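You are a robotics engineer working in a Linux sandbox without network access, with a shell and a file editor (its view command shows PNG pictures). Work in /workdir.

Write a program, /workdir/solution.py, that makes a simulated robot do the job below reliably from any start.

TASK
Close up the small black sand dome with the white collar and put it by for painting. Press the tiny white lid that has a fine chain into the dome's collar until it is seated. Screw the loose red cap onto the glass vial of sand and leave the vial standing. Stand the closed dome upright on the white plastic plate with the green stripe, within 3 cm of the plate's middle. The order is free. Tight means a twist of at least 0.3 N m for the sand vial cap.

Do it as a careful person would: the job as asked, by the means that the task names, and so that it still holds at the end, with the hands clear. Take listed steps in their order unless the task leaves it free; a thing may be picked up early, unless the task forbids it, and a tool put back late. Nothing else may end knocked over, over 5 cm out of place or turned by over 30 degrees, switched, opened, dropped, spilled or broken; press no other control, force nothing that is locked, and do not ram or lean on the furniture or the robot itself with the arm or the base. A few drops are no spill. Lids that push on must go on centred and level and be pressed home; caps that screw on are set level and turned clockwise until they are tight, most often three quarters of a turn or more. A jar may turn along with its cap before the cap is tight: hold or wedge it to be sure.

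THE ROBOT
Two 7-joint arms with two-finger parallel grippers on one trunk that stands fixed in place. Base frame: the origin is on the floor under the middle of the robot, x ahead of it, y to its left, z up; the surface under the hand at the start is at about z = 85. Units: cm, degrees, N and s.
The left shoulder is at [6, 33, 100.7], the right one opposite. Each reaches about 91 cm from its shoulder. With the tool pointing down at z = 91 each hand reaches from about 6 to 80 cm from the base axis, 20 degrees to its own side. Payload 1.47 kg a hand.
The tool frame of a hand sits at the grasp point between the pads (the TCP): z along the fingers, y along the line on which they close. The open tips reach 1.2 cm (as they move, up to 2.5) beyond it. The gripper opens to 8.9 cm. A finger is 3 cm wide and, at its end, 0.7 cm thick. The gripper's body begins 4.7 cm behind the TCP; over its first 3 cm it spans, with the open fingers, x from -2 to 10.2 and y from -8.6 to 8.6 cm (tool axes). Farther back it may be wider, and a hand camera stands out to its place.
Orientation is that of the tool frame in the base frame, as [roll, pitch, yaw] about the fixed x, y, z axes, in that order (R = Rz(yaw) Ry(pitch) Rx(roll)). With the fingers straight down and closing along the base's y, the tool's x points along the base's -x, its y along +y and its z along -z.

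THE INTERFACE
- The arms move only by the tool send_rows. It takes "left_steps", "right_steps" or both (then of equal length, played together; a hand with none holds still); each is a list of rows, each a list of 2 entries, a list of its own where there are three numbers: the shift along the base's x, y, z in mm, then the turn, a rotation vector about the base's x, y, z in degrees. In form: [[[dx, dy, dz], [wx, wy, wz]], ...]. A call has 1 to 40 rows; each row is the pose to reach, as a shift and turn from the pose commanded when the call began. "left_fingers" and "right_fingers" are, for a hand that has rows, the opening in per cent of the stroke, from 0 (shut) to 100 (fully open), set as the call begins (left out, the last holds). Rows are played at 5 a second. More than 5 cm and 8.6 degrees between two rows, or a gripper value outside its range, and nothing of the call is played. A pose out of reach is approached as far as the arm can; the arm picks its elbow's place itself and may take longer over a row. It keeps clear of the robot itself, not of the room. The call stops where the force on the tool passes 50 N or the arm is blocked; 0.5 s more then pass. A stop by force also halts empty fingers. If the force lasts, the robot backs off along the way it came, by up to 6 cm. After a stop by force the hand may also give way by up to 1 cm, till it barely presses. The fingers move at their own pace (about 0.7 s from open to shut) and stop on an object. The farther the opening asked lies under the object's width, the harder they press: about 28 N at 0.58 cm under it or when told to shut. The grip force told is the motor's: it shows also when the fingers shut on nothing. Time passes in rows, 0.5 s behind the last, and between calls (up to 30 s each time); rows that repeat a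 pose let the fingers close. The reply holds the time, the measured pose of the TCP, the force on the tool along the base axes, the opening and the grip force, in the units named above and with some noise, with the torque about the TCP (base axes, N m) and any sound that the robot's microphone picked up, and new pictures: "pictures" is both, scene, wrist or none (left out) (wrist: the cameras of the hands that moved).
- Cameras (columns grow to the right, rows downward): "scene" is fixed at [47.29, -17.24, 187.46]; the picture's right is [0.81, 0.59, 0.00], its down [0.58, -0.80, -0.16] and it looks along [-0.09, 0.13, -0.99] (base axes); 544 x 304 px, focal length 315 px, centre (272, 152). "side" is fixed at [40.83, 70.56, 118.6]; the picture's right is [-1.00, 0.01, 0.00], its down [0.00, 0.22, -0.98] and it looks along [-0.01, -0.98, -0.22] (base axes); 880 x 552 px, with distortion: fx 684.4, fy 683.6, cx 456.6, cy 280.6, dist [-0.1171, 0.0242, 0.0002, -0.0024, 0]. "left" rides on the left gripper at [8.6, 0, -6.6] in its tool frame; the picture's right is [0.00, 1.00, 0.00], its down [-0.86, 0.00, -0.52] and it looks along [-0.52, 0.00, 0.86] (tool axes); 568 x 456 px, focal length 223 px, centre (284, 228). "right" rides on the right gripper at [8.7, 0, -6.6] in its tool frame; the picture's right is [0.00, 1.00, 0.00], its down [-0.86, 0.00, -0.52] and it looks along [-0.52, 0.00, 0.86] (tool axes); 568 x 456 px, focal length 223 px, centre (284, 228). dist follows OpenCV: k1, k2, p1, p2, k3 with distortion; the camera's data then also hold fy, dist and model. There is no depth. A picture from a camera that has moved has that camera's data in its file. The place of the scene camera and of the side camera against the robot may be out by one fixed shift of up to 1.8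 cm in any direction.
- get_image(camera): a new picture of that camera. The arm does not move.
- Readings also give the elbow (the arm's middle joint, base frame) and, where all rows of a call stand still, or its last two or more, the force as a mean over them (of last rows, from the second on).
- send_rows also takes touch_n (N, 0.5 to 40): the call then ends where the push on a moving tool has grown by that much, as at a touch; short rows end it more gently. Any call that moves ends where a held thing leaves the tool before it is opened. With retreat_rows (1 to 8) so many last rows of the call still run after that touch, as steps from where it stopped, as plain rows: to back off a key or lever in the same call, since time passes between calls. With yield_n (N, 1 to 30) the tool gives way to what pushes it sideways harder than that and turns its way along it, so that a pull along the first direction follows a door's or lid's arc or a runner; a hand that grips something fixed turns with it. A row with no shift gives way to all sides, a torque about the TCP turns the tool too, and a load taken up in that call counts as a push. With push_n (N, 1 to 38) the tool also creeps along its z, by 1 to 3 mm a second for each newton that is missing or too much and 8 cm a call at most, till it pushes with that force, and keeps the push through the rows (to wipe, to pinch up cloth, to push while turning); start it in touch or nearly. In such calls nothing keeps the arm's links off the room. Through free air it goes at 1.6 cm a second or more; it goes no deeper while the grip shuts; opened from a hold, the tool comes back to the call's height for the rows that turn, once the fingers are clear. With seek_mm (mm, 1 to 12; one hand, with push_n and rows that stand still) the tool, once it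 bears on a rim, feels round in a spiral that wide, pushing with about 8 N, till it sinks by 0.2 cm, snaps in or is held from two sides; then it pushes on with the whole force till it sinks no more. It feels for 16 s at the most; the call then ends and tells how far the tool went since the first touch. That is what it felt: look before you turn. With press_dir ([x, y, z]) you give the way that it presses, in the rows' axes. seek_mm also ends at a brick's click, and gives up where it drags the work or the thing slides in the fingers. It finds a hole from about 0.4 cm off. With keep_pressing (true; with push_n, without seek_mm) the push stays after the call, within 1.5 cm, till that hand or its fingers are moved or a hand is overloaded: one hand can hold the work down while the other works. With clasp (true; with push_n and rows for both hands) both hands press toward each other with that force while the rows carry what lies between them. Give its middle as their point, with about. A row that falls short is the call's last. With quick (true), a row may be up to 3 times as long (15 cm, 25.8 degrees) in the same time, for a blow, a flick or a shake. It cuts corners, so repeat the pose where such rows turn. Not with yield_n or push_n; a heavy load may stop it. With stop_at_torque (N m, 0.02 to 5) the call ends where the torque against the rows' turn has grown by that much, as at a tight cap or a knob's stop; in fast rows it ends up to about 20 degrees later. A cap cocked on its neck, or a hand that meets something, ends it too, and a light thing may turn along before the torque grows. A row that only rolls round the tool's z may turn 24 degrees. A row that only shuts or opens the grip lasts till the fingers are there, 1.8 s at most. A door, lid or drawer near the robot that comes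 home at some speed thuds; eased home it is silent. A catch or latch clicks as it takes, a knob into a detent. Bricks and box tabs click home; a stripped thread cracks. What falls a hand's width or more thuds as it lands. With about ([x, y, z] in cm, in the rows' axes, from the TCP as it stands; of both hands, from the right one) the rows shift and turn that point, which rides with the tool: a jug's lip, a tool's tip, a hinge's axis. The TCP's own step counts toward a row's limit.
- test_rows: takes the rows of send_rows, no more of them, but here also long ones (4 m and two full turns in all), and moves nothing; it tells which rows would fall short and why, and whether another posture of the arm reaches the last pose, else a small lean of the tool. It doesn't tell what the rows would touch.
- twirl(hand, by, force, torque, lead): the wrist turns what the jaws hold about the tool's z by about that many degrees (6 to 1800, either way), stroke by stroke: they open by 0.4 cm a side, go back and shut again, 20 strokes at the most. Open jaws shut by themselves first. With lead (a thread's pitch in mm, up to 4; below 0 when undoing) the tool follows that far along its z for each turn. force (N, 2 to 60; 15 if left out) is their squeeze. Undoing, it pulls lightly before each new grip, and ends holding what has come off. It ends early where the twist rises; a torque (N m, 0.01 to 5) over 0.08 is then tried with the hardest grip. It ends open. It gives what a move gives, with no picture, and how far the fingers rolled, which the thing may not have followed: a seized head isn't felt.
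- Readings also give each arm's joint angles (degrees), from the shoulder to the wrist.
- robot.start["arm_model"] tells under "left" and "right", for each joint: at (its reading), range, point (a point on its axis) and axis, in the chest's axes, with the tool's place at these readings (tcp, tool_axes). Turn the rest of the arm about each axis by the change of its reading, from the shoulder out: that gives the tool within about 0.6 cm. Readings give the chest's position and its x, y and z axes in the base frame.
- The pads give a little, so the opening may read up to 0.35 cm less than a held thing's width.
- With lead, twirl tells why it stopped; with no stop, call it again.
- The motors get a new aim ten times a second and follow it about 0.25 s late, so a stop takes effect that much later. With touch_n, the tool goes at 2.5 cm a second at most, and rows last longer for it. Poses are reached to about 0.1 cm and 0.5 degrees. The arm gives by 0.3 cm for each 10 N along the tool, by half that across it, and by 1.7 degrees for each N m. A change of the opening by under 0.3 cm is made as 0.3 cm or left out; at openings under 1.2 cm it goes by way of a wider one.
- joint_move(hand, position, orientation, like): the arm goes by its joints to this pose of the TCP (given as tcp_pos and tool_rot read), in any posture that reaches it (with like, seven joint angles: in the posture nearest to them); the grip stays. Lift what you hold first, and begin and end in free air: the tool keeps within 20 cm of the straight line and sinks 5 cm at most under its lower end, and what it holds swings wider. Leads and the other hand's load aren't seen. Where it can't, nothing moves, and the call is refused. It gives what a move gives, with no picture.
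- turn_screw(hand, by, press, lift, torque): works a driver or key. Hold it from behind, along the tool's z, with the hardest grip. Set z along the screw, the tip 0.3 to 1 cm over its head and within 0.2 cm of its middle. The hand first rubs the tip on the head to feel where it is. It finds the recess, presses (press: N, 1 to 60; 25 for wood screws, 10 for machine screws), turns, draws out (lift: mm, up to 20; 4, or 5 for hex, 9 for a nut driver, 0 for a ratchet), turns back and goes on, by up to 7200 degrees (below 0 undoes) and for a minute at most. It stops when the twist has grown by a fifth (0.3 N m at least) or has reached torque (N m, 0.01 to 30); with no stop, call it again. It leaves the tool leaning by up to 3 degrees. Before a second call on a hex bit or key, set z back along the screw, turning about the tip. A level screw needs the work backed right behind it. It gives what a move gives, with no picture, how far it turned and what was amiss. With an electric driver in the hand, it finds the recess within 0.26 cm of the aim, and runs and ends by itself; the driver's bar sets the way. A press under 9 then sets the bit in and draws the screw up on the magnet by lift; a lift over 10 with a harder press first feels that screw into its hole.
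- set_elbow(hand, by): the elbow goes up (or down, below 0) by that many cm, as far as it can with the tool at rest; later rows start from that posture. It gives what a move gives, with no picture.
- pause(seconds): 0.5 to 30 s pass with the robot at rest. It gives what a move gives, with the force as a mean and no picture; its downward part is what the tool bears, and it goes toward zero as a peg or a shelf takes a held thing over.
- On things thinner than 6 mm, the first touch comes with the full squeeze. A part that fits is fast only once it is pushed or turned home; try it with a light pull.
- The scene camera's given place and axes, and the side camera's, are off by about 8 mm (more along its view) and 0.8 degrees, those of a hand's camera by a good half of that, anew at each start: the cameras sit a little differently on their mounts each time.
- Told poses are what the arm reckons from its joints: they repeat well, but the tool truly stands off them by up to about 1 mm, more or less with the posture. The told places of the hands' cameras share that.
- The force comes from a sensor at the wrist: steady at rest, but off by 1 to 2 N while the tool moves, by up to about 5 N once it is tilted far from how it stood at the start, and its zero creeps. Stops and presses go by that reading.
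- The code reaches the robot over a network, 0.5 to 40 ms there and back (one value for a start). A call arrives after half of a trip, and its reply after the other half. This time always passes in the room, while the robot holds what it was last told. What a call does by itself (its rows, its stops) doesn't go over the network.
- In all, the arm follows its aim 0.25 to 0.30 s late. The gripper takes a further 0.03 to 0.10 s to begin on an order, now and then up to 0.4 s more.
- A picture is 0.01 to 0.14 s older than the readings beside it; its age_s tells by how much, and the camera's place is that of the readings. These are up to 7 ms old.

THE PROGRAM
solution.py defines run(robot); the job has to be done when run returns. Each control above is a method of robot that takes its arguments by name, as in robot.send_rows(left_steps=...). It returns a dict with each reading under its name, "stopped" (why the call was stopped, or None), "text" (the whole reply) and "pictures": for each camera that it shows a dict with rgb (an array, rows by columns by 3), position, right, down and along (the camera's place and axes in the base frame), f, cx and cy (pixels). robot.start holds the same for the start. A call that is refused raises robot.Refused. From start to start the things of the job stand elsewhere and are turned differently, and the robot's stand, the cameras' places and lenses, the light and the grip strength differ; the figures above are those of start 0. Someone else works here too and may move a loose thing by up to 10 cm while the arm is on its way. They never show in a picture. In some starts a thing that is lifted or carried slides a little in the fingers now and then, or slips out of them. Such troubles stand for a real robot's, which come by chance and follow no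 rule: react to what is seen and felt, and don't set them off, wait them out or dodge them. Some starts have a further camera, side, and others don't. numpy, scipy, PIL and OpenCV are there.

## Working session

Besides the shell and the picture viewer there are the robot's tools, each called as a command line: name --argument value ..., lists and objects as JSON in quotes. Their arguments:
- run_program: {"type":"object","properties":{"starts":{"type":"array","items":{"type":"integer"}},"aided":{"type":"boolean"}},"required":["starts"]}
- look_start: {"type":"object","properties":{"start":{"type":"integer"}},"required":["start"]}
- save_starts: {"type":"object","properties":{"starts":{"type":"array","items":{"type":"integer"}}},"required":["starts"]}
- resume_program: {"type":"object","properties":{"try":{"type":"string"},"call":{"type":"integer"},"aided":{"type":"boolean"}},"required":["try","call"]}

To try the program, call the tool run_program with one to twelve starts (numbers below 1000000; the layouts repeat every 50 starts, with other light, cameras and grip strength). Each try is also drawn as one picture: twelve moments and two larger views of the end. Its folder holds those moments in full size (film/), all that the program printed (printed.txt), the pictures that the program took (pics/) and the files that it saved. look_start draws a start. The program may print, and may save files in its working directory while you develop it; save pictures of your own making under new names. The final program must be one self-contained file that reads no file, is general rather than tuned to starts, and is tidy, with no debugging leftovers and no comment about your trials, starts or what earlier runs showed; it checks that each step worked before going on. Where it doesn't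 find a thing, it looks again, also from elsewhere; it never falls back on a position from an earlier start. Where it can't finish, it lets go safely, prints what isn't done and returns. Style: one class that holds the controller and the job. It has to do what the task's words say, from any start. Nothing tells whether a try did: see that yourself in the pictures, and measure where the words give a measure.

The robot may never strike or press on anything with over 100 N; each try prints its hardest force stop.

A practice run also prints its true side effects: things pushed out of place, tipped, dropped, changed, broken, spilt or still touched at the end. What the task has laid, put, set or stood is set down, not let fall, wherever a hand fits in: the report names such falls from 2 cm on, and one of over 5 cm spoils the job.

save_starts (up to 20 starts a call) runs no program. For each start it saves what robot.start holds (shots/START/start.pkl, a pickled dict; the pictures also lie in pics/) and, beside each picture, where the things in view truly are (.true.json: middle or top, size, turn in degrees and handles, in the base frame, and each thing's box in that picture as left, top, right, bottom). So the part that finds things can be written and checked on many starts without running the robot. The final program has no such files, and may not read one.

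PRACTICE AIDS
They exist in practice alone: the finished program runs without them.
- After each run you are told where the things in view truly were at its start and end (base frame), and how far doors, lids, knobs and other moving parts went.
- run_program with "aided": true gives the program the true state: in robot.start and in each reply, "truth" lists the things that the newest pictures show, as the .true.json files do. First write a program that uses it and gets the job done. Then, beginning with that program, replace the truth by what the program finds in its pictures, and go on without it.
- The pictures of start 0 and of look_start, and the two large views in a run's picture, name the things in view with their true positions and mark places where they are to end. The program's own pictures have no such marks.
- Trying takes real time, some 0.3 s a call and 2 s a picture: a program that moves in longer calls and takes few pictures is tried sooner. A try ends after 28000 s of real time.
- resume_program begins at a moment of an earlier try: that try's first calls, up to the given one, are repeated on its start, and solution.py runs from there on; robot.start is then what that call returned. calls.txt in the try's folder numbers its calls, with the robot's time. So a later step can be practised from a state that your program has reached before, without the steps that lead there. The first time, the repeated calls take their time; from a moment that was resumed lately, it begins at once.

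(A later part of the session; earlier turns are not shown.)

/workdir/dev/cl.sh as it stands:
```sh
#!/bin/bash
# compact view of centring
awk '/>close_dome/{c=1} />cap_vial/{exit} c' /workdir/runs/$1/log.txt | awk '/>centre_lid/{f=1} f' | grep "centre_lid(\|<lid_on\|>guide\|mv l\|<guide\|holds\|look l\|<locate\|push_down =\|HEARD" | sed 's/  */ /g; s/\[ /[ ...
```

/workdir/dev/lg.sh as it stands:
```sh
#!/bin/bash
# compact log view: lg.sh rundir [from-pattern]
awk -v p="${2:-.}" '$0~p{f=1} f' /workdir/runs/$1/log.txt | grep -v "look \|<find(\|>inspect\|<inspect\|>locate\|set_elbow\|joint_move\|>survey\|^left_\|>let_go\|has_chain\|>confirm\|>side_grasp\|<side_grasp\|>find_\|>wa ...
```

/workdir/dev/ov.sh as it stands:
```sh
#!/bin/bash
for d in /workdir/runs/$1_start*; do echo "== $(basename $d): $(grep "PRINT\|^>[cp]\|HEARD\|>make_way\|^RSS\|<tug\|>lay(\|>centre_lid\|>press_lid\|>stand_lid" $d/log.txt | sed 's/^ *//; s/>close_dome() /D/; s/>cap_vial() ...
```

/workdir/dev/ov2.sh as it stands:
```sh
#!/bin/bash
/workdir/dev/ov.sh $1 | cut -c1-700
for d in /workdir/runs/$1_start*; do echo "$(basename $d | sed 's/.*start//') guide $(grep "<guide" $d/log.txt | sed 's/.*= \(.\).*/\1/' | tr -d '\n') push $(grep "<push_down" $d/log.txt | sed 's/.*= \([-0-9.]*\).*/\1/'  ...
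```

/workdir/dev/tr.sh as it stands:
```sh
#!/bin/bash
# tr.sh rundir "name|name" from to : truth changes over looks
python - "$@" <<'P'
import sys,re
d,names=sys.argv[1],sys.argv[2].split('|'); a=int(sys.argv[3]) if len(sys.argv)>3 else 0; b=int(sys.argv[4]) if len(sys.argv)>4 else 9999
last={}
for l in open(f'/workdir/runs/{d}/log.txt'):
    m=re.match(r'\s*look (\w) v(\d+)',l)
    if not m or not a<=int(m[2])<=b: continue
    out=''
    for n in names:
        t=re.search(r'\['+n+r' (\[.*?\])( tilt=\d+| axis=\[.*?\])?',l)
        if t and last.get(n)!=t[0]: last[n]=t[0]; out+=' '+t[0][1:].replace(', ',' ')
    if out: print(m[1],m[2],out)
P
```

run_program --starts '[158,159,160,161,162,163,164,165]' --aided true

```text
start 158: the program ran to its end; ended at 846 s after 371 calls; force stops 0; side effects: none; picture: runs/078_start158/film.png
truly, at the start (base frame, cm): sand dome middle [38.4, -0.3, 87.2], turned 150.0 degrees; sand vial middle [45.3, 1.3, 88.3], turned -165.0 degrees; styrene plate middle [33.8, -26.3, 85.2], turned 89.0 degrees; sand vial cap middle [51.0, -23.0, 85.5], turned -90.0 degrees; brass wire offcut middle [56.0, -3.5, 85.2], turned -88.0 degrees; needle file middle [56.7, 33.5, 85.1], turned -86.0 degrees; pin vice middle [56.7, -15.3, 85.4], turned 84.0 degrees; ruled memo pad middle [64.7, 13.5, 85.2], turned -128.0 degrees; red marking pen middle [63.7, 22.6, 85.3], turned 136.0 degrees; steam dome middle [69.4, 10.6, 89.4], turned -124.0 degrees; chained dome lid middle [68.6, 16.3, 86.0], turned 19.0 degrees; small parts bag middle [67.4, 21.4, 85.2]; glue cap middle [72.2, 18.7, 92.0], turned -78.0 degrees; silicone lid mould middle [63.0, 35.0, 86.6], turned -90.0 degrees; fine paint brush middle [59.9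, -27.3, 85.3], turned 82.0 degrees; glue bottle middle [72.2, 18.7, 89.1], turned -78.0 degrees
truly, at the end (base frame, cm): sand dome middle [33.9, -26.3, 87.5], turned 158.0 degrees; sand vial middle [45.3, 1.3, 88.3], turned -164.0 degrees; styrene plate middle [33.8, -26.3, 85.2], turned 89.0 degrees; chained dome lid middle [33.8, -26.3, 89.5], turned -55.0 degrees; needle file middle [56.7, 33.5, 85.1], turned -86.0 degrees; lid blank middle [58.0, 44.0, 85.5], turned -90.0 degrees; sanding block middle [61.0, -45.0, 86.5], turned -82.0 degrees; lid blank middle [59.5, 48.5, 85.5], turned -90.0 degrees; raw lid casting middle [58.0, 53.5, 85.7], turned -90.0 degrees; fine paint brush middle [59.9, -27.3, 85.3], turned 82.0 degrees; silicone lid mould middle [63.0, 35.0, 86.6], turned -90.0 degrees; raw lid casting middle [59.5, 57.5, 85.7], turned -90.0 degrees; part-a bottle cap middle [71.5, 45.0, 95.8], turned -80.0 degrees; soft dusting brush middle [64.5, -29.0, 85.5], turned 96.0 degrees; pin vice middle [56.7, -15.3, 85.4], turned 84.0 degrees; mixing cup middle [61.0, 62.5, 87.4], turned -90.0 degrees
truly, parts that move: parts box lid turns from 0 (shut) to 105 (open) degrees: -0 at the start, -0 to -0 on the way, -0 at the end; smokebox door turns from 0 (shut) to 100 (open) degrees: 0 at the start, 0 to 0 on the way, 0 at the end; leading wheels turns from 0 (shut) to 360 (open) degrees: -0 at the start, -0 to -0 on the way, -0 at the end; lid chain toggle turns from 0 (shut) to 110 (open) degrees: -9.2 at the start, -43.8 to 5.6 on the way, -41.1 at the end; first lid chain link turns from 0 (shut) to 110 (open) degrees: -44.5 at the start, -48.2 to -44.4 on the way, -44.4 at the end
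The lid snapped in and stands 0.65 cm over the collar.
The cap holds against a twist of 0.38 N m.
The dome stands 0.0 cm from the plate's middle.
All done.

start 159: the program ran to its end; ended at 678 s after 285 calls; force stops 0; side effects: none; picture: runs/078_start159/film.png
truly, at the start (base frame, cm): sand dome middle [38.9, 7.4, 87.2], turned -53.0 degrees; sand vial middle [51.8, -17.5, 88.3], turned -66.0 degrees; styrene plate middle [46.0, -33.7, 85.2], turned -55.0 degrees; sand vial cap middle [51.0, -23.0, 85.5], turned -90.0 degrees; pin vice middle [56.7, -15.3, 85.4], turned 84.0 degrees; ruled memo pad middle [64.7, 13.5, 85.2], turned -128.0 degrees; steam dome middle [69.4, 10.6, 89.4], turned -124.0 degrees; fine paint brush middle [59.9, -27.3, 85.3], turned 82.0 degrees; red marking pen middle [63.7, 22.6, 85.3], turned 136.0 degrees; glue cap middle [72.2, 18.7, 92.0], turned -78.0 degrees; chained dome lid middle [68.6, 16.3, 86.0], turned 19.0 degrees; needle file middle [56.7, 33.5, 85.1], turned -86.0 degrees; soft dusting brush middle [64.5, -29.0, 85.5], turned 96.0 degrees; small parts bag middle [67.4, 21.4, 85.2]
truly, at the end (base frame, cm): sand dome middle [39.0, -26.4, 87.5], turned -54.0 degrees; sand vial middle [51.7, -17.6, 88.3], turned -66.0 degrees; styrene plate middle [39.1, -26.5, 85.2], turned -54.0 degrees; chained dome lid middle [39.1, -26.5, 89.5], turned -110.0 degrees; sand vial cap middle [51.7, -17.6, 91.4], turned -108.0 degrees; needle file middle [56.7, 33.5, 85.1], turned -86.0 degrees; sanding block middle [61.0, -45.0, 86.5], turned -82.0 degrees; raw lid casting middle [58.0, 53.5, 85.7], turned -90.0 degrees; fine paint brush middle [59.9, -27.3, 85.3], turned 82.0 degrees;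 silicone lid mould middle [63.0, 35.0, 86.6], turned -90.0 degrees; raw lid casting middle [59.5, 57.5, 85.7], turned -90.0 degrees; part-a bottle cap middle [71.5, 45.0, 95.8], turned -80.0 degrees; soft dusting brush middle [64.5, -29.0, 85.5], turned 96.0 degrees; pin vice middle [56.7, -15.3, 85.4], turned 84.0 degrees; mixing cup middle [61.0, 62.5, 87.4], turned -90.0 degrees
truly, parts that move: parts box lid turns from 0 (shut) to 105 (open) degrees: -0 at the start, -0 to -0 on the way, -0 at the end; smokebox door turns from 0 (shut) to 100 (open) degrees: 0 at the start, 0 to 0 on the way, 0 at the end; locomotive bell turns from 0 (shut) to 50 (open) degrees: 0 at the start, 0 to 0 on the way, 0 at the end; leading wheels turns from 0 (shut) to 360 (open) degrees: -0 at the start, -0 to -0 on the way, -0 at the end; lid chain toggle turns from 0 (shut) to 110 (open) degrees: -9.2 at the start, -9.6 to 27.8 on the way, 0.7 at the end; first lid chain link turns from 0 (shut) to 110 (open) degrees: -49.5 at the start, -49.9 to -49.5 on the way, -49.7 at the end
The lid snapped in and stands 0.64 cm over the collar.
The cap holds against a twist of 0.38 N m.
The dome stands 0.0 cm from the plate's middle.
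All done.

start 160: the program ran to its end; ended at 661 s after 279 calls; force stops 0; side effects: none; picture: runs/078_start160/film.png
truly, at the start (base frame, cm): sand dome middle [49.4, 4.7, 87.2], turned 146.0 degrees; sand vial middle [53.0, -12.8, 88.3], turned 22.0 degrees; styrene plate middle [50.4, -31.8, 85.2], turned -170.0 degrees; sand vial cap middle [56.0, -23.0, 85.5], turned -90.0 degrees; pin vice middle [61.7, -15.3, 85.4], turned 84.0 degrees; brass wire offcut middle [61.0, -3.5, 85.2], turned -88.0 degrees; fine paint brush middle [64.9, -27.4, 85.3], turned 82.0 degrees
truly, at the end (base frame, cm): sand dome middle [50.5, -31.7, 87.5], turned 142.0 degrees; sand vial middle [53.0, -12.8, 88.3], turned 22.0 degrees; styrene plate middle [50.4, -31.8, 85.2], turned -170.0 degrees; chained dome lid middle [50.4, -31.7, 89.5], turned -113.0 degrees; lid chain toggle middle [50.3, -31.9, 86.5], turned to 0.5 degrees (shut 0.0, open 110.0); sand vial cap middle [53.0, -12.8, 91.4], turned -93.0 degrees; needle file middle [61.7, 33.5, 85.1], turned -86.0 degrees; sanding block middle [66.0, -45.0, 86.5], turned -82.0 degrees; fine paint brush middle [64.9, -27.4, 85.3], turned 82.0 degrees
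truly, parts that move: lid chain toggle turns from 0 (shut) to 110 (open) degrees: -9.2 at the start, -31.9 to 12.2 on the way, 0.5 at the end; leading wheels turns from 0 (shut) to 360 (open) degrees: -0 at the start, -0 to -0 on the way, -0 at the end; smokebox door turns from 0 (shut) to 100 (open) degrees: 0 at the start, 0 to 0 on the way, 0 at the end; parts box lid turns from 0 (shut) to 105 (open) degrees: -0 at the start, -0 to -0 on the way, -0 at the end
The lid snapped in and stands 0.66 cm over the collar.
The cap holds against a twist of 0.39 N m.
The dome stands 0.1 cm from the plate's middle.
All done.

start 161: the program ran to its end; ended at 940 s after 418 calls; force stops 0; side effects: none; picture: runs/078_start161/film.png
truly, at the start (base frame, cm): sand dome middle [39.6, -3.4, 87.2], turned 10.0 degrees; sand vial middle [47.6, -8.1, 88.3], turned -149.0 degrees; styrene plate middle [36.7, -29.1, 85.2], turned 84.0 degrees; brass wire offcut middle [56.0, -3.5, 85.2], turned -88.0 degrees; ruled memo pad middle [64.7, 13.5, 85.2], turned -128.0 degrees; steam dome middle [69.4, 10.6, 89.4], turned -124.0 degrees; sand vial cap middle [51.0, -23.0, 85.5], turned -90.0 degrees; pin vice middle [56.7, -15.3, 85.4], turned 84.0 degrees; red marking pen middle [63.7, 22.6, 85.3], turned 136.0 degrees; chained dome lid middle [68.6, 16.3, 86.0], turned 19.0 degrees; glue cap middle [72.2, 18.7, 92.0], turned -78.0 degrees; needle file middle [56.7, 33.5, 85.1], turned -86.0 degrees; small parts bag middle [67.4, 21.4, 85.2]; glue bottle middle [72.2, 18.7, 89.1], turned -78.0 degrees; cement brush cap middle [75.6, 13.7, 88.3], turned -94.0 degrees; fine paint brush middle [60.0, -27.3, 85.3], turned 82.0 degrees
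truly, at the end (base frame, cm): sand dome middle [36.8, -29.2, 87.5], turned 22.0 degrees; sand vial middle [47.3, -8.1, 88.3], turned -153.0 degrees; styrene plate middle [36.7, -29.1, 85.2], turned 84.0 degrees; chained dome lid middle [36.9, -29.2, 89.5], turned 123.0 degrees; needle file middle [56.7, 33.5, 85.1], turned -86.0 degrees; lid blank middle [58.0, 44.0, 85.5], turned -90.0 degrees; sanding block middle [61.0, -45.0, 86.5], turned -82.0 degrees; lid blank middle [59.5, 48.5, 85.5], turned -90.0 degrees; raw lid casting middle [58.0, 53.5, 85.7], turned -90.0 degrees; fine paint brush middle [60.0, -27.3, 85.3], turned 82.0 degrees; silicone lid mould middle [63.0, 35.0, 86.6], turned -90.0 degrees; sand vial cap middle [47.3, -8.1, 91.4], turned -76.0 degrees; raw lid casting middle [59.5, 57.5, 85.7], turned -90.0 degrees; part-a bottle cap middle [71.5, 45.0, 95.8], turned -80.0 degrees; soft dusting brush middle [64.5, -29.0, 85.5], turned 96.0 degrees; pin vice middle [56.7, -15.3, 85.4], turned 84.0 degrees
truly, parts that move: parts box lid turns from 0 (shut) to 105 (open) degrees: -0 at the start, -0 to -0 on the way, -0 at the end; smokebox door turns from 0 (shut) to 100 (open) degrees: 0 at the start, 0 to 0 on the way, 0 at the end; leading wheels turns from 0 (shut) to 360 (open) degrees: -0 at the start, -0 to -0 on the way, -0 at the end; lid chain toggle turns from 0 (shut) to 110 (open) degrees: -9.2 at the start, -31.6 to 13 on the way, -0.2 at the end; first lid chain link turns from 0 (shut) to 110 (open) degrees: -45.9 at the start, -61.1 to -42.8 on the way, -44.6 at the end; second lid chain link turns from 0 (shut) to 110 (open) degrees: 0.4 at the start, 0.3 to 0.4 on the way, 0.3 at the end
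The lid snapped in and stands 0.66 cm over the collar.
The cap holds against a twist of 0.40 N m.
The dome stands 0.1 cm from the plate's middle.
All done.

start 162: the program ran to its end; ended at 756 s after 331 calls; force stops 0; side effects: none; picture: runs/078_start162/film.png
truly, at the start (base frame, cm): sand dome middle [38.4, 14.4, 87.2], turned 119.0 degrees; sand vial middle [43.5, 1.6, 88.3], turned 83.0 degrees; styrene plate middle [36.2, -10.4, 85.2], turned -174.0 degrees; sand vial cap middle [51.0, -13.0, 85.5], turned -90.0 degrees; pin vice middle [56.7, -5.3, 85.4], turned 84.0 degrees; fine paint brush middle [60.0, -17.3, 85.3], turned 82.0 degrees; brass wire offcut middle [56.0, 6.5, 85.2], turned -88.0 degrees; soft dusting brush middle [64.5, -19.0, 85.5], turned 96.0 degrees; engine black jar lid middle [70.0, -8.0, 88.8], turned -90.0 degrees; ruled memo pad middle [64.7, 23.5, 85.2], turned -128.0 degrees; engine black paint jar middle [70.0, -8.0, 87.0], turned -90.0 degrees; needle file middle [56.7, 43.5, 85.1], turned -86.0 degrees; steam dome middle [69.4, 20.6, 89.4], turned -124.0 degrees; red marking pen middle [63.7, 32.6, 85.3], turned 136.0 degrees; sanding block middle [61.0, -35.0, 86.5], turned -82.0 degrees; chained dome lid middle [68.6, 26.3, 86.0], turned 19.0 degrees
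truly, at the end (base frame, cm): sand dome middle [36.2, -10.4, 87.5], turned 118.0 degrees; sand vial middle [43.3, 1.6, 88.3], turned 83.0 degrees; styrene plate middle [36.2, -10.4, 85.2], turned -174.0 degrees; needle file middle [56.7, 43.5, 85.1], turned -86.0 degrees; chained dome lid middle [36.2, -10.3, 89.5], turned -116.0 degrees; sanding block middle [61.0, -35.0, 86.5], turned -82.0 degrees; lid blank middle [58.0, 54.0, 85.5], turned -90.0 degrees; silicone lid mould middle [63.0, 45.0, 86.6], turned -90.0 degrees; red marking pen middle [63.7, 32.6, 85.3], turned 136.0 degrees; lid blank middle [59.5, 58.5, 85.5], turned -90.0 degrees; bench rag middle [64.3, -52.2, 85.1], its own corners [[56.7, -44.6, 85.1], [57.8, -60.3, 85.2], [71.6, -59.7, 85.1], [70.4, -44.0, 85.1]], 100% lying open; raw lid casting middle [58.0, 63.5, 85.7], turned -90.0 degrees; fine paint brush middle [60.0, -17.3, 85.3], turned 82.0 degrees
truly, parts that move: locomotive bell turns from 0 (shut) to 50 (open) degrees: 0 at the start, 0 to 0 on the way, 0 at the end; smokebox door turns from 0 (shut) to 100 (open) degrees: 0 at the start, 0 to 0 on the way, 0 at the end; lid chain toggle turns from 0 (shut) to 110 (open) degrees: -9.2 at the start, -29.5 to 8.6 on the way, 5.7 at the end; parts box lid turns from 0 (shut) to 105 (open) degrees: -0 at the start, -0 to -0 on the way, -0 at the end
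The lid snapped in and stands 0.64 cm over the collar.
The cap holds against a twist of 0.39 N m.
The dome stands 0.1 cm from the plate's middle.
All done.

start 163: the program ran to its end; ended at 672 s after 283 calls; force stops 0; side effects: none; picture: runs/078_start163/film.png
truly, at the start (base frame, cm): sand dome middle [43.7, -2.2, 87.2], turned -51.0 degrees; sand vial middle [38.8, -17.7, 88.3], turned -37.0 degrees; styrene plate middle [40.7, -28.8, 85.2], turned -92.0 degrees; sand vial cap middle [51.0, -18.0, 85.5], turned -90.0 degrees; fine paint brush middle [59.9, -22.3, 85.3], turned 82.0 degrees; pin vice middle [56.7, -10.3, 85.4], turned 84.0 degrees; ruled memo pad middle [64.7, 18.5, 85.2], turned -128.0 degrees; sanding block middle [61.0, -40.0, 86.5], turned -82.0 degrees; steam dome middle [69.4, 15.6, 89.4], turned -124.0 degrees; soft dusting brush middle [64.5, -24.0, 85.5], turned 96.0 degrees; red marking pen middle [63.7, 27.6, 85.3], turned 136.0 degrees; chained dome lid middle [68.6, 21.3, 86.0], turned 19.0 degrees; glue cap middle [72.2, 23.7, 92.0], turned -78.0 degrees; small parts bag middle [67.4, 26.4, 85.2]; needle file middle [56.7, 38.5, 85.1], turned -86.0 degrees; engine black jar lid middle [70.0, -13.0, 88.8], turned -90.0 degrees
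truly, at the end (base frame, cm): sand dome middle [40.9, -28.8, 87.5], turned -53.0 degrees; sand vial middle [38.8, -17.7, 88.3], turned -36.0 degrees; styrene plate middle [40.7, -28.8, 85.2], turned -92.0 degrees; chained dome lid middle [40.9, -28.8, 89.5], turned -109.0 degrees; sand vial cap middle [38.8, -17.7, 91.4], turned -90.0 degrees; needle file middle [56.7, 38.5, 85.1], turned -86.0 degrees; lid blank middle [58.0, 49.0, 85.5], turned -90.0 degrees; sanding block middle [61.0, -40.0, 86.5], turned -82.0 degrees; silicone lid mould middle [63.0, 40.0, 86.6], turned -90.0 degrees; lid blank middle [59.5, 53.5, 85.5], turned -90.0 degrees; raw lid casting middle [58.0, 58.5, 85.7], turned -90.0 degrees; fine paint brush middle [59.9, -22.3, 85.3], turned 82.0 degrees; red marking pen middle [63.7, 27.6, 85.3], turned 136.0 degrees; part-a bottle cap middle [71.5, 50.0, 95.8], turned -80.0 degrees; raw lid casting middle [59.5, 62.5, 85.7], turned -90.0 degrees
truly, parts that move: parts box lid turns from 0 (shut) to 105 (open) degrees: -0 at the start, -0 to -0 on the way, -0 at the end; first driving wheels turns from 0 (shut) to 360 (open) degrees: -0 at the start, -0 to -0 on the way, -0 at the end; leading wheels turns from 0 (shut) to 360 (open) degrees: -0 at the start, -0 to -0 on the way, -0 at the end; smokebox door turns from 0 (shut) to 100 (open) degrees: 0 at the start, 0 to 0 on the way, 0 at the end; lid chain toggle turns from 0 (shut) to 110 (open) degrees: -9.2 at the start, -26.3 to 13.7 on the way, 11.5 at the end
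The lid snapped in and stands 0.65 cm over the collar.
The cap holds against a twist of 0.40 N m.
The dome stands 0.1 cm from the plate's middle.
All done.

start 164: the program ran to its end; ended at 705 s after 311 calls; force stops 0; side effects: none; picture: runs/078_start164/film.png
truly, at the start (base frame, cm): sand dome middle [31.0, 1.3, 87.2], turned -70.0 degrees; sand vial middle [34.0, -19.1, 88.3], turned 54.0 degrees; styrene plate middle [36.2, -12.1, 85.2], turned -3.0 degrees; brass wire offcut middle [51.0, -3.5, 85.2], turned -88.0 degrees; sand vial cap middle [46.0, -23.0, 85.5], turned -90.0 degrees; steam dome middle [64.4, 10.6, 89.4], turned -124.0 degrees; ruled memo pad middle [59.7, 13.5, 85.2], turned -128.0 degrees; lid chain toggle middle [61.9, 15.4, 85.6], turned to -9.2 degrees (shut 0.0, open 110.0); pin vice middle [51.7, -15.3, 85.4], turned 84.0 degrees; glue cap middle [67.2, 18.7, 92.0], turned -78.0 degrees; red marking pen middle [58.7, 22.6, 85.3], turned 136.0 degrees; chained dome lid middle [63.6, 16.3, 86.0], turned 19.0 degrees; small parts bag middle [62.4, 21.4, 85.2]; needle file middle [51.7, 33.5, 85.1], turned -86.0 degrees; fine paint brush middle [54.9, -27.3, 85.3], turned 82.0 degrees; glue bottle middle [67.2, 18.7, 89.1], turned -78.0 degrees
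truly, at the end (base frame, cm): sand dome middle [36.3, -12.2, 87.5], turned -73.0 degrees; sand vial middle [34.1, -19.1, 88.3], turned 53.0 degrees; styrene plate middle [36.2, -12.1, 85.2], turned -3.0 degrees; sand vial cap middle [34.1, -19.1, 91.4], turned -109.0 degrees; needle file middle [51.7, 33.5, 85.1], turned -86.0 degrees; sanding block middle [56.0, -45.0, 86.5], turned -82.0 degrees; chained dome lid middle [36.4, -12.2, 89.6], turned -124.0 degrees; silicone lid mould middle [58.0, 35.0, 86.6], turned -90.0 degrees; fine paint brush middle [54.9, -27.3, 85.3], turned 82.0 degrees; lid chain toggle middle [36.3, -12.4, 86.7], turned to -45.1 degrees (shut 0.0, open 110.0); part-a bottle cap middle [66.5, 45.0, 95.8], turned -80.0 degrees; soft dusting brush middle [59.5, -29.0, 85.5], turned 96.0 degrees; part-b bottle cap middle [68.0, 51.5, 95.8], turned -80.0 degrees; pin vice middle [51.7, -15.3, 85.4], turned 84.0 degrees; mixing cup middle [56.0, 62.5, 87.4], turned -90.0 degrees; stirring stick middle [60.0, 53.5, 85.1], turned -82.0 degrees
truly, parts that move: lid chain toggle turns from 0 (shut) to 110 (open) degrees: -9.2 at the start, -45.1 to 11.7 on the way, -45.1 at the end; parts box lid turns from 0 (shut) to 105 (open) degrees: -0 at the start, -0 to -0 on the way, -0 at the end; smokebox door turns from 0 (shut) to 100 (open) degrees: 0 at the start, 0 to 0 on the way, 0 at the end; leading wheels turns from 0 (shut) to 360 (open) degrees: -0 at the start, -0 to -0 on the way, -0 at the end; first driving wheels turns from 0 (shut) to 360 (open) degrees: -0 at the start, -0 to -0 on the way, -0 at the end; first lid chain link turns from 0 (shut) to 110 (open) degrees: -47 at the start, -49.7 to -47 on the way, -47.1 at the end
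The lid snapped in and stands 0.74 cm over the collar.
The cap holds against a twist of 0.39 N m.
The dome stands 0.1 cm from the plate's middle.
All done.

start 165: the program ran to its end; ended at 659 s after 276 calls; force stops 0; side effects: none; picture: runs/078_start165/film.png
truly, at the start (base frame, cm): sand dome middle [45.1, -0.7, 87.2], turned -54.0 degrees; sand vial middle [54.5, -1.6, 88.3], turned 179.0 degrees; styrene plate middle [42.5, -34.1, 85.2], turned -8.0 degrees; sand vial cap middle [56.0, -18.0, 85.5], turned -90.0 degrees; fine paint brush middle [64.9, -22.4, 85.3], turned 82.0 degrees; pin vice middle [61.7, -10.3, 85.4], turned 84.0 degrees; sanding block middle [66.0, -40.0, 86.5], turned -82.0 degrees; soft dusting brush middle [69.5, -24.0, 85.5], turned 96.0 degrees; brass wire offcut middle [61.0, 1.5, 85.2], turned -88.0 degrees; engine black jar lid middle [75.0, -13.0, 88.8], turned -90.0 degrees
truly, at the end (base frame, cm): sand dome middle [42.4, -33.9, 87.5], turned -50.0 degrees; sand vial middle [54.4, -1.6, 88.3], turned 179.0 degrees; styrene plate middle [42.5, -34.1, 85.2], turned -8.0 degrees; chained dome lid middle [42.5, -34.0, 89.5], turned -115.0 degrees; lid chain toggle middle [42.4, -34.2, 86.6], turned to -45.1 degrees (shut 0.0, open 110.0); needle file middle [61.7, 38.5, 85.1], turned -86.0 degrees; sanding block middle [66.0, -40.0, 86.5], turned -82.0 degrees; silicone lid mould middle [68.0, 40.0, 86.6], turned -90.0 degrees
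truly, parts that move: lid chain toggle turns from 0 (shut) to 110 (open) degrees: -9.2 at the start, -45.1 to 19.8 on the way, -45.1 at the end; locomotive bell turns from 0 (shut) to 50 (open) degrees: 0 at the start, 0 to 0 on the way, 0 at the end; smokebox door turns from 0 (shut) to 100 (open) degrees: 0 at the start, 0 to 0 on the way, 0 at the end; parts box lid turns from 0 (shut) to 105 (open) degrees: -0 at the start, -0 to -0 on the way, -0 at the end; first lid chain link turns from 0 (shut) to 110 (open) degrees: -44.9 at the start, -46.9 to -44.9 on the way, -45 at the end; second lid chain link turns from 0 (shut) to 110 (open) degrees: 0.1 at the start, -0.4 to 0.1 on the way, -0.4 at the end; third lid chain link turns from 0 (shut) to 110 (open) degrees: -0 at the start, -0.2 to -0 on the way, 0 at the end
The lid snapped in and stands 0.65 cm over the collar.
The cap holds against a twist of 0.39 N m.
The dome stands 0.0 cm from the plate's middle.
All done.
```

```bash
cd /workdir; dev/ov2.sh 078
```

```text
== 078_start158: D#28 tugT stand D#96 centre D#122 press D#146 stand D#175 centre D#201 press HEARD snap The lid snapped in and stands 0.65 cm over the collar. D#217 V#225 The cap holds against a twist of 0.38 N m. V#302 P#308 lay#350 P#354 The dome stands 0.0 cm from the plate's middle. All done. RSS 297 CPU 86.535911737 
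== 078_start159: D#26 tugT stand D#92 centre D#118 press HEARD snap The lid snapped in and stands 0.64 cm over the collar. D#134 V#142 The cap holds against a twist of 0.38 N m. V#214 P#220 lay#265 P#269 The dome stands 0.0 cm from the plate's middle. All done. RSS 300 CPU 78.424709489 
== 078_start160: D#26 tugT stand D#87 centre D#113 press HEARD snap The lid snapped in and stands 0.66 cm over the collar. D#129 V#137 The cap holds against a twist of 0.39 N m. V#214 P#220 lay#259 P#263 The dome stands 0.1 cm from the plate's middle. All done. RSS 299 CPU 74.975574307 
== 078_start161: D#24 tugT stand D#95 centre !the dome is not where it was D#149 press D#174 stand D#203 centre D#252 press HEARD snap The lid snapped in and stands 0.66 cm over the collar. D#269 V#277 The cap holds against a twist of 0.40 N m. V#353 P#360 lay#397 P#401 The dome stands 0.1 cm from the plate's middle. All done. RSS 297 CPU 86.902704224 
== 078_start162: D#27 tugT stand D#93 centre D#119 press HEARD snap The lid snapped in and stands 0.64 cm over the collar. D#135 V#144 !(right hand): LEFT V#166 The cap holds against a twist of 0.39 N m. V#267 P#273 lay#312 P#316 The dome stands 0.1 cm from the plate's middle. All done. RSS 299 CPU 79.30423002 
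== 078_start163: D#24 tugT stand D#92 centre D#118 press HEARD snap The lid snapped in and stands 0.65 cm over the collar. D#134 V#142 The cap holds against a twist of 0.40 N m. V#215 P#222 lay#263 P#267 The dome stands 0.1 cm from the plate's middle. All done. RSS 298 CPU 79.727594762 
== 078_start164: D#24 tugT stand D#93 centre D#119 press HEARD snap The lid snapped in and stands 0.74 cm over the collar. D#135 V#143 The cap holds against a twist of 0.39 N m. V#234 P#241 lay#288 P#293 The dome stands 0.1 cm from the plate's middle. All done. RSS 300 CPU 78.897447543 
== 078_start165: D#24 tugT stand D#85 centre D#111 press HEARD snap The lid snapped in and stands 0.65 cm over the collar. D#127 V#135 The cap holds against a twist of 0.39 N m. V#209 P#215 lay#256 P#260 The dome stands 0.0 cm from the plate's middle. All done. RSS 298 CPU 78.900518843 
158 guide TTTT push -0.07 1.08 1.09 1.12 1.15 0.66 0.65  rim 89.34  T 84.99 lid [33.8 -26.3 89.5] tilt=1 cap [45.3 1.3 91.4] tilt=0
159 guide TT push 0.06 0.63 0.64  rim 89.37  T 85.04 lid [39.1 -26.5 89.5] tilt=0 cap [51.7 -17.6 91.4] tilt=0
160 guide TT push 0.00 0.68 0.66  rim 89.36  T 85.02 lid [50.4 -31.7 89.5] tilt=1 cap [53.0 -12.8 91.4] tilt=0
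161 guide FFFFFFFFFFFTT push 0.37 1.08 1.03 1.04 1.03 0.66 0.66  rim 89.42  T 85.0 lid [36.9 -29.2 89.5] tilt=1 cap [47.3 -8.1 91.4] tilt=0
162 guide TT push 0.13 0.64 0.64  rim 89.5  T 85.12 lid [36.2 -10.3 89.5] tilt=1 cap [43.3 1.6 91.4] tilt=0
163 guide TT push 0.01 0.67 0.65  rim 89.36  T 85.02 lid [40.9 -28.8 89.5] tilt=1 cap [38.8 -17.7 91.4] tilt=0
164 guide TT push -0.03 0.76 0.74  rim 89.45  T 85.14 lid [36.4 -12.2 89.6] tilt=1 cap [34.1 -19.1 91.4] tilt=0
165 guide TT push -0.02 0.65 0.65  rim 89.35  T 85.01 lid [42.5 -34.0 89.5] tilt=1 cap [54.4 -1.6 91.4] tilt=0
```

```bash
cd /workdir; dev/cl.sh 078_start158 | head -70
```

```text
 >centre_lid([38.49 -0.25 89.34],[38.64 -0.04 90.11 8.03 0. ]) #105 t=268
 38.61, -0.05, 92.63 F-0.2 g0.1 | 38.62, -0.08, 92.27 F0.1 g0.1 | holds lid True 1.29 16.1
guide 0.42 [-0.56 -0. 2.89] [38.49 -0.25 89.34]
 37.87, 0.35, 92.79 F-0.5 g16.1 | 37.85, 0.37, 92.46 F-0.5 g15.9 | 37.85, 0.36, 92.36 F-0.2 g15.9 | 37.85, 0.35, 92.25 F-0.3 g15.8 | 37.86, 0.36, 92.17 F-0.2 g15.5 | <guide = True
guide 0.60 [-0.56 -0. 2.89] [38.49 -0.25 89.34]
 37.71, 0.49, 92.12 F-0.2 g15.9 | 37.45, 0.72, 92.01 F-0.4 g15.5 | 37.78, 0.44, 92.13 F-0.7 g16.0 | 38.03, 0.14, 92.1 F-0.4 g16.1 | 38.07, 0.11, 92.07 F2.1 g15.5 | <guide = True
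[dome [38.2, 0.2, 87.2] tilt=0] [lid [38.1, 0.2, 89.6] tilt=24]
 <locate = [38.23 0.29 89.46 0. 0. ]
 <lid_on_dome = [38.2 0.26 89.93 208.49 0. ]
 38.16, 0.32, 93.41 F0.1 g22.9 | 38.24, 0.19, 92.85 F1.5 g23.1 | <push_down = 1.08
 38.18, 0.36, 93.35 F-0.2 g22.7 | 38.27, 0.23, 92.86 F3.1 g22.9 | <push_down = 1.09
 38.14, 0.39, 93.22 F-0.2 g22.7 | 38.32, 0.16, 92.89 F4.2 g22.8 | <push_down = 1.12
 38.21, 0.34, 93.16 F-0.5 g22.8 | 38.27, 0.26, 92.92 F0.4 g22.3 | <push_down = 1.15
[dome [38.3, 0.0, 87.2] tilt=0] [lid [38.2, 0.0, 89.6] tilt=25]
 <locate = [38.38 0.05 89.45 0. 0. ]
 <lid_on_dome = [38.35 0.03 89.93 276.27 0. ]
 38.38, 0.04, 92.38 F-0.4 g0.0 | 38.36, 0.05, 91.94 F-0.6 g0.0 | holds lid True 1.45 17.1
[dome [38.4, 0.0, 87.2] tilt=0] [lid [38.4, 0.0, 91.1] tilt=25]
 38.02, 1.56, 91.93 F-0.2 g17.4 |[dome [38.3, 0.0, 87.2] tilt=0] [lid [38.2, 0.5, 89.8] tilt=0]
 <locate = [38.39 0.14 89.32 0. 0. ]
 <lid_on_dome = [38.3 0.61 90.01 68.78 0. ]
 >centre_lid([38.39 0.14 89.34],[38.3 0.61 90.01 68.78 0. ]) #184 t=443
 38.32, 0.56, 92.52 F-0.8 g0.0 | 38.35, 0.57, 92.13 F-0.6 g0.0 | holds lid True 1.45 17.6
guide 0.42 [-0.56 -0. 2.79] [38.39 0.14 89.34]
 37.83, 0.76, 92.73 F-1.0 g17.7 | 37.78, 0.66, 92.29 F-0.8 g17.3 | 37.78, 0.66, 92.29 F-0.8 g17.8 | 37.78, 0.67, 92.17 F-1.0 g17.5 | 37.8, 0.68, 92.07 F-0.8 g17.0 | <guide = True
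guide 0.60 [-0.56 -0. 2.79] [38.39 0.14 89.34]
 37.71, 0.78, 91.99 F-0.7 g17.5 | 37.42, 1.16, 91.96 F-1.0 g18.1 | 37.69, 0.8, 92.0 F-0.7 g17.9 | 38.06, 0.53, 91.94 F-0.9 g17.9 | 38.03, 0.44, 91.85 F-0.5 g17.1 | <guide = True
[dome [38.0, 0.5, 87.2] tilt=0] [lid [38.0, 0.5, 89.3] tilt=0]
 <locate = [38.08 0.57 89.34 0. 0. ]
 <lid_on_dome = [38.1 0.56 89.77 294.71 0. ]
 38.07, 0.59, 93.4 F-0.6 g23.1 | HEARD snap
 38.18, 0.47, 92.43 F0.8 g22.7 | <push_down = 0.66
 37.98, 0.66, 93.34 F-0.8 g22.5 | 38.0, 0.64, 92.42 F-0.1 g22.8 | <push_down = 0.65
[dome [38.1, 0.4, 87.2] tilt=0] [lid [38.0, 0.4, 89.2] tilt=0]
 <locate = [38.14 0.49 89.34 0. 0. ]
```

```bash
cd /workdir; dev/cl.sh 078_start161 | head -70; dev/lg.sh 078_start161 ">feel_collar" 200 | head -20
```

```text
 >centre_lid([36.75 -7.98 89.42],[37.01 -7.55 90.13 45.67 0. ]) #104 t=265
 37.09, -7.56, 92.61 F0.1 g0.1 | 37.08, -7.55, 92.3 F-0.1 g0.1 | holds lid True 1.43 18.0
guide 0.42 [-0.56 0. 2.83] [36.75 -7.98 89.42]
 36.26, -7.32, 92.76 F0.1 g17.3 | 36.26, -7.34, 92.42 F-0.5 g17.9 | 36.26, -7.35, 92.41 F2.2 g17.7 | <guide = False
guide 0.42 [-0.56 0. 2.83] [36.8 -7.86 89.42]
 36.28, -7.21, 92.72 F-0.1 g17.3 | 36.29, -7.2, 92.4 F0.0 g18.0 | 36.29, -7.21, 92.32 F-0.4 g17.7 | 36.31, -7.22, 92.23 F0.0 g17.4 | 36.32, -7.23, 92.22 F2.4 g17.3 | <guide = False
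guide 0.42 [-0.56 0. 2.83] [36.62 -8. 89.42]
 36.11, -7.36, 92.71 F-0.1 g17.7 | 36.13, -7.37, 92.4 F0.2 g17.3 | 36.13, -7.37, 92.39 F2.6 g17.6 | <guide = False
guide 0.42 [-0.56 0. 2.83] [36.83 -8.09 89.42]
 36.36, -7.46, 92.76 F0.2 g18.0 | 36.37, -7.43, 92.39 F0.8 g17.7 | 36.37, -7.42, 92.39 F2.7 g17.7 | <guide = False
guide 0.42 [-0.56 0. 2.83] [36.87 -7.94 89.42]
 36.4, -7.3, 92.81 F-0.1 g17.4 | 36.39, -7.31, 92.42 F1.0 g17.6 | 36.39, -7.31, 92.42 F2.5 g17.4 | <guide = False
guide 0.42 [-0.56 0. 2.83] [36.68 -8.09 89.42]
 36.2, -7.45, 92.78 F0.0 g17.7 | 36.22, -7.45, 92.5 F2.3 g17.3 | <guide = False
guide 0.42 [-0.56 0. 2.83] [36.67 -7.88 89.42]
 36.17, -7.23, 92.8 F-0.1 g18.1 | 36.2, -7.26, 92.43 F-0.3 g17.4 | 36.19, -7.26, 92.41 F2.2 g17.2 | <guide = False
[dome [36.5, -7.9, 87.2] tilt=0] [lid [36.7, -8.1, 91.1] tilt=1]
[dome [36.5, -7.9, 87.2] tilt=0] [lid [36.6, -7.8, 89.6] tilt=23]
 <locate = [36.57 -7.9 89.5 0. 0. ]
 <lid_on_dome = [36.62 -7.86 89.98 -23.94 0. ]
 36.6, -7.9, 93.51 F0.1 g22.1 | 36.62, -7.94, 92.93 F1.1 g22.5 | <push_down = 1.08
 36.5, -7.84, 93.37 F0.4 g22.5 | 36.69, -8.19, 92.88 F3.1 g22.4 | <push_down = 1.03
 36.58, -7.89, 93.33 F-0.2 g23.0 | 36.87, -8.47, 92.89 F2.6 g22.9 | <push_down = 1.04
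 36.65, -7.88, 93.32 F0.1 g22.9 | 36.69, -7.9, 92.88 F0.9 g22.8 | <push_down = 1.03
[dome [36.6, -8.0, 87.2] tilt=0] [lid [36.8, -8.0, 89.6] tilt=26]
 <locate = [36.71 -8.03 89.51 0. 0. ]
 <lid_on_dome = [36.77 -8.04 90. 72.18 0. ]
 36.67, -8.02, 92.48 F0.2 g0.0 | 36.72, -8.02, 92.06 F0.3 g0.0 | holds lid True 1.39 16.2
[dome [36.6, -7.9, 87.2] tilt=0] [lid [36.4, -7.9, 91.1] tilt=26]
 36.64, -9.44, 92.78 F6.3 g16.7 | 36.62, -9.44, 92.69 F0.4 g16.4 |[dome [36.6, -7.9, 87.2] tilt=0] [lid [36.6, -8.3, 89.8] tilt=0]
 <locate = [36.62 -8.05 89.49 0. 0. ]
 <lid_on_dome = [36.58 -8.4 90.15 186.05 0. ]
 >centre_lid([36.62 -8.05 89.42],[36.58 -8.4 90.15 186.05 0. ]) #212 t=500
 36.59, -8.43, 92.75 F0.1 g0.1 | 36.57, -8.41, 92.31 F0.5 g0.1 | holds lid True 1.43 18.3
guide 0.42 [-0.56 0. 2.85] [36.62 -8.05 89.42]
 36.15, -7.29, 92.83 F0.3 g17.6 | 36.14, -7.31, 92.52 F0.1 g17.4 | 36.11, -7.32, 92.4 F0.2 g17.7 | 36.13, -7.32, 92.34 F1.5 g17.8 | 36.14, -7.33, 92.34 F2.9 g17.6 | <guide = False
guide 0.42 [-0.56 0. 2.85] [36.67 -7.93 89.42]
 36.17, -7.22, 92.84 F0.0 g17.6 | 36.18, -7.21, 92.52 F0.2 g18.2 | 36.17, -7.22, 92.42 F0.4 g18.4 | 36.17, -7.23, 92.31 F0.2 g18.0 | 36.18, -7.24, 92.27 F2.1 g17.9 | <guide = False
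guide 0.42 [-0.56 0. 2.85] [36.49 -8.06 89.42]
 35.99, -7.39, 92.81 F0.1 g17.9 | 35.98, -7.38, 92.47 F0.0 g17.7 | 35.99, -7.36, 92.38 F0.0 g17.5 | 36.0, -7.37, 92.36 F2.4 g18.1 | <guide = False
guide 0.42 [-0.56 0. 2.85] [36.69 -8.15 89.42]
 36.15, -7.49, 92.88 F0.2 g17.9 | 36.12, -7.48, 92.56 F0.3 g18.0 | 36.14, -7.49, 92.46 F-0.3 g18.3 | 36.16, -7.49, 92.38 F0.1 g18.2 | 36.16, -7.5, 92.36 F2.4 g17.2 | <guide = False
guide 0.42 [-0.56 0. 2.85] [36.74 -8.01 89.42]
 36.22, -7.29, 92.8 F0.0 g18.0 | 36.24, -7.28, 92.49 F0.3 g18.1 | 36.24, -7.27, 92.39 F0.3 g17.6 | 36.24, -7.28, 92.3 F-0.1 g17.9 | 36.25, -7.29, 92.25 F1.3 g17.4 | <guide = True
guide 0.60 [-0.56 0. 2.85] [36.74 -8.01 89.42]
 36.18, -7.16, 92.23 F0.0 g17.5 | 35.9, -6.84, 92.13 F0.2 g17.9 | 36.13, -7.23, 92.22 F0.5 g17.5 | 36.42, -7.56, 92.13 F0.1 g17.9 | 36.41, -7.55, 92.04 F0.0 g17.6 | <guide = True
[dome [36.3, -7.6, 87.2] tilt=0] [lid [36.3, -7.5, 89.3] tilt=0]
 <locate = [36.33 -7.6 89.39 0. 0. ]
 <lid_on_dome = [36.35 -7.68 89.76 276.33 0. ]
 36.33, -7.6, 93.53 F0.3 g22.6 | HEARD snap
 36.37, -7.64, 92.51 F1.4 g23.3 | <push_down = 0.66
 36.3, -7.51, 93.44 F0.3 g23.2 | 36.31, -7.57, 92.51 F0.7 g23.0 | <push_down = 0.66
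[dome [36.3, -7.6, 87.2] tilt=0] [lid [36.3, -7.6, 89.2] tilt=0]
 <locate = [36.34 -7.62 89.42 0. 0. ]
 >feel_collar([36.76 -7.94 89.06]) #50 t=128
 >push_down([36.76 -7.94 89.06],2) #50 t=128
 mv l #52 [36.77, -7.93, 93.08] [127. 0. 0.] F [0.4, -0.5, 0.4] Tz 0.01 g 0.0 22.4 
 mv l #53 [36.77, -7.98, 91.85] [127. -0. -0.] F [0.3, -0.5, 0.6] Tz 0.01 g 0.0 22.1 stop 
 <push_down = 0.37
 <feel_collar = [36.76 -7.94 89.42]
 >take(left,lid) #54 t=141
 <locate = [68.57 16.42 86.18 92.58 76. ]
 >pick(left,lid,[68.57 16.42 86.18 92.58 76. ]) #62 t=163
 <choose(left,1.96,grasps) = ([68.34 17.59 87.98],[101. -62. 0.],6.53)
 mv l #65 [68.28, 17.65, 88.37] [101. -62. 0.] F [0.0, -0.7, 0.6] Tz 0.02 g 1.9 0.0 
 mv l #66 [68.29, 17.67, 87.92] [101. -62. 1.] F [0.0, -0.8, 1.2] Tz 0.02 g 1.9 0.0 stop 
 holds lid True 1.39 18.3
 >thread_lid([36.76 -7.94 89.42]) #69 t=188
 <choose(right,0,<88>) = ([28.7 -14.51 93.14],[-175 0 -55],0.67)
 <choose(right,0,<32>) = ([33.93 -17.95 93.14],[-140 0 -55],0.17)
 >align((<v76>,<v74>,<v77>),[36.76 -7.94 89.42]) #77 t=210
 climb ([36.73 -7.84 89.31],0.59)
 climb ([36.74 -7.73 89.25],0.61)
 climb ([36.62 -7.77 89.21],0.62)
```

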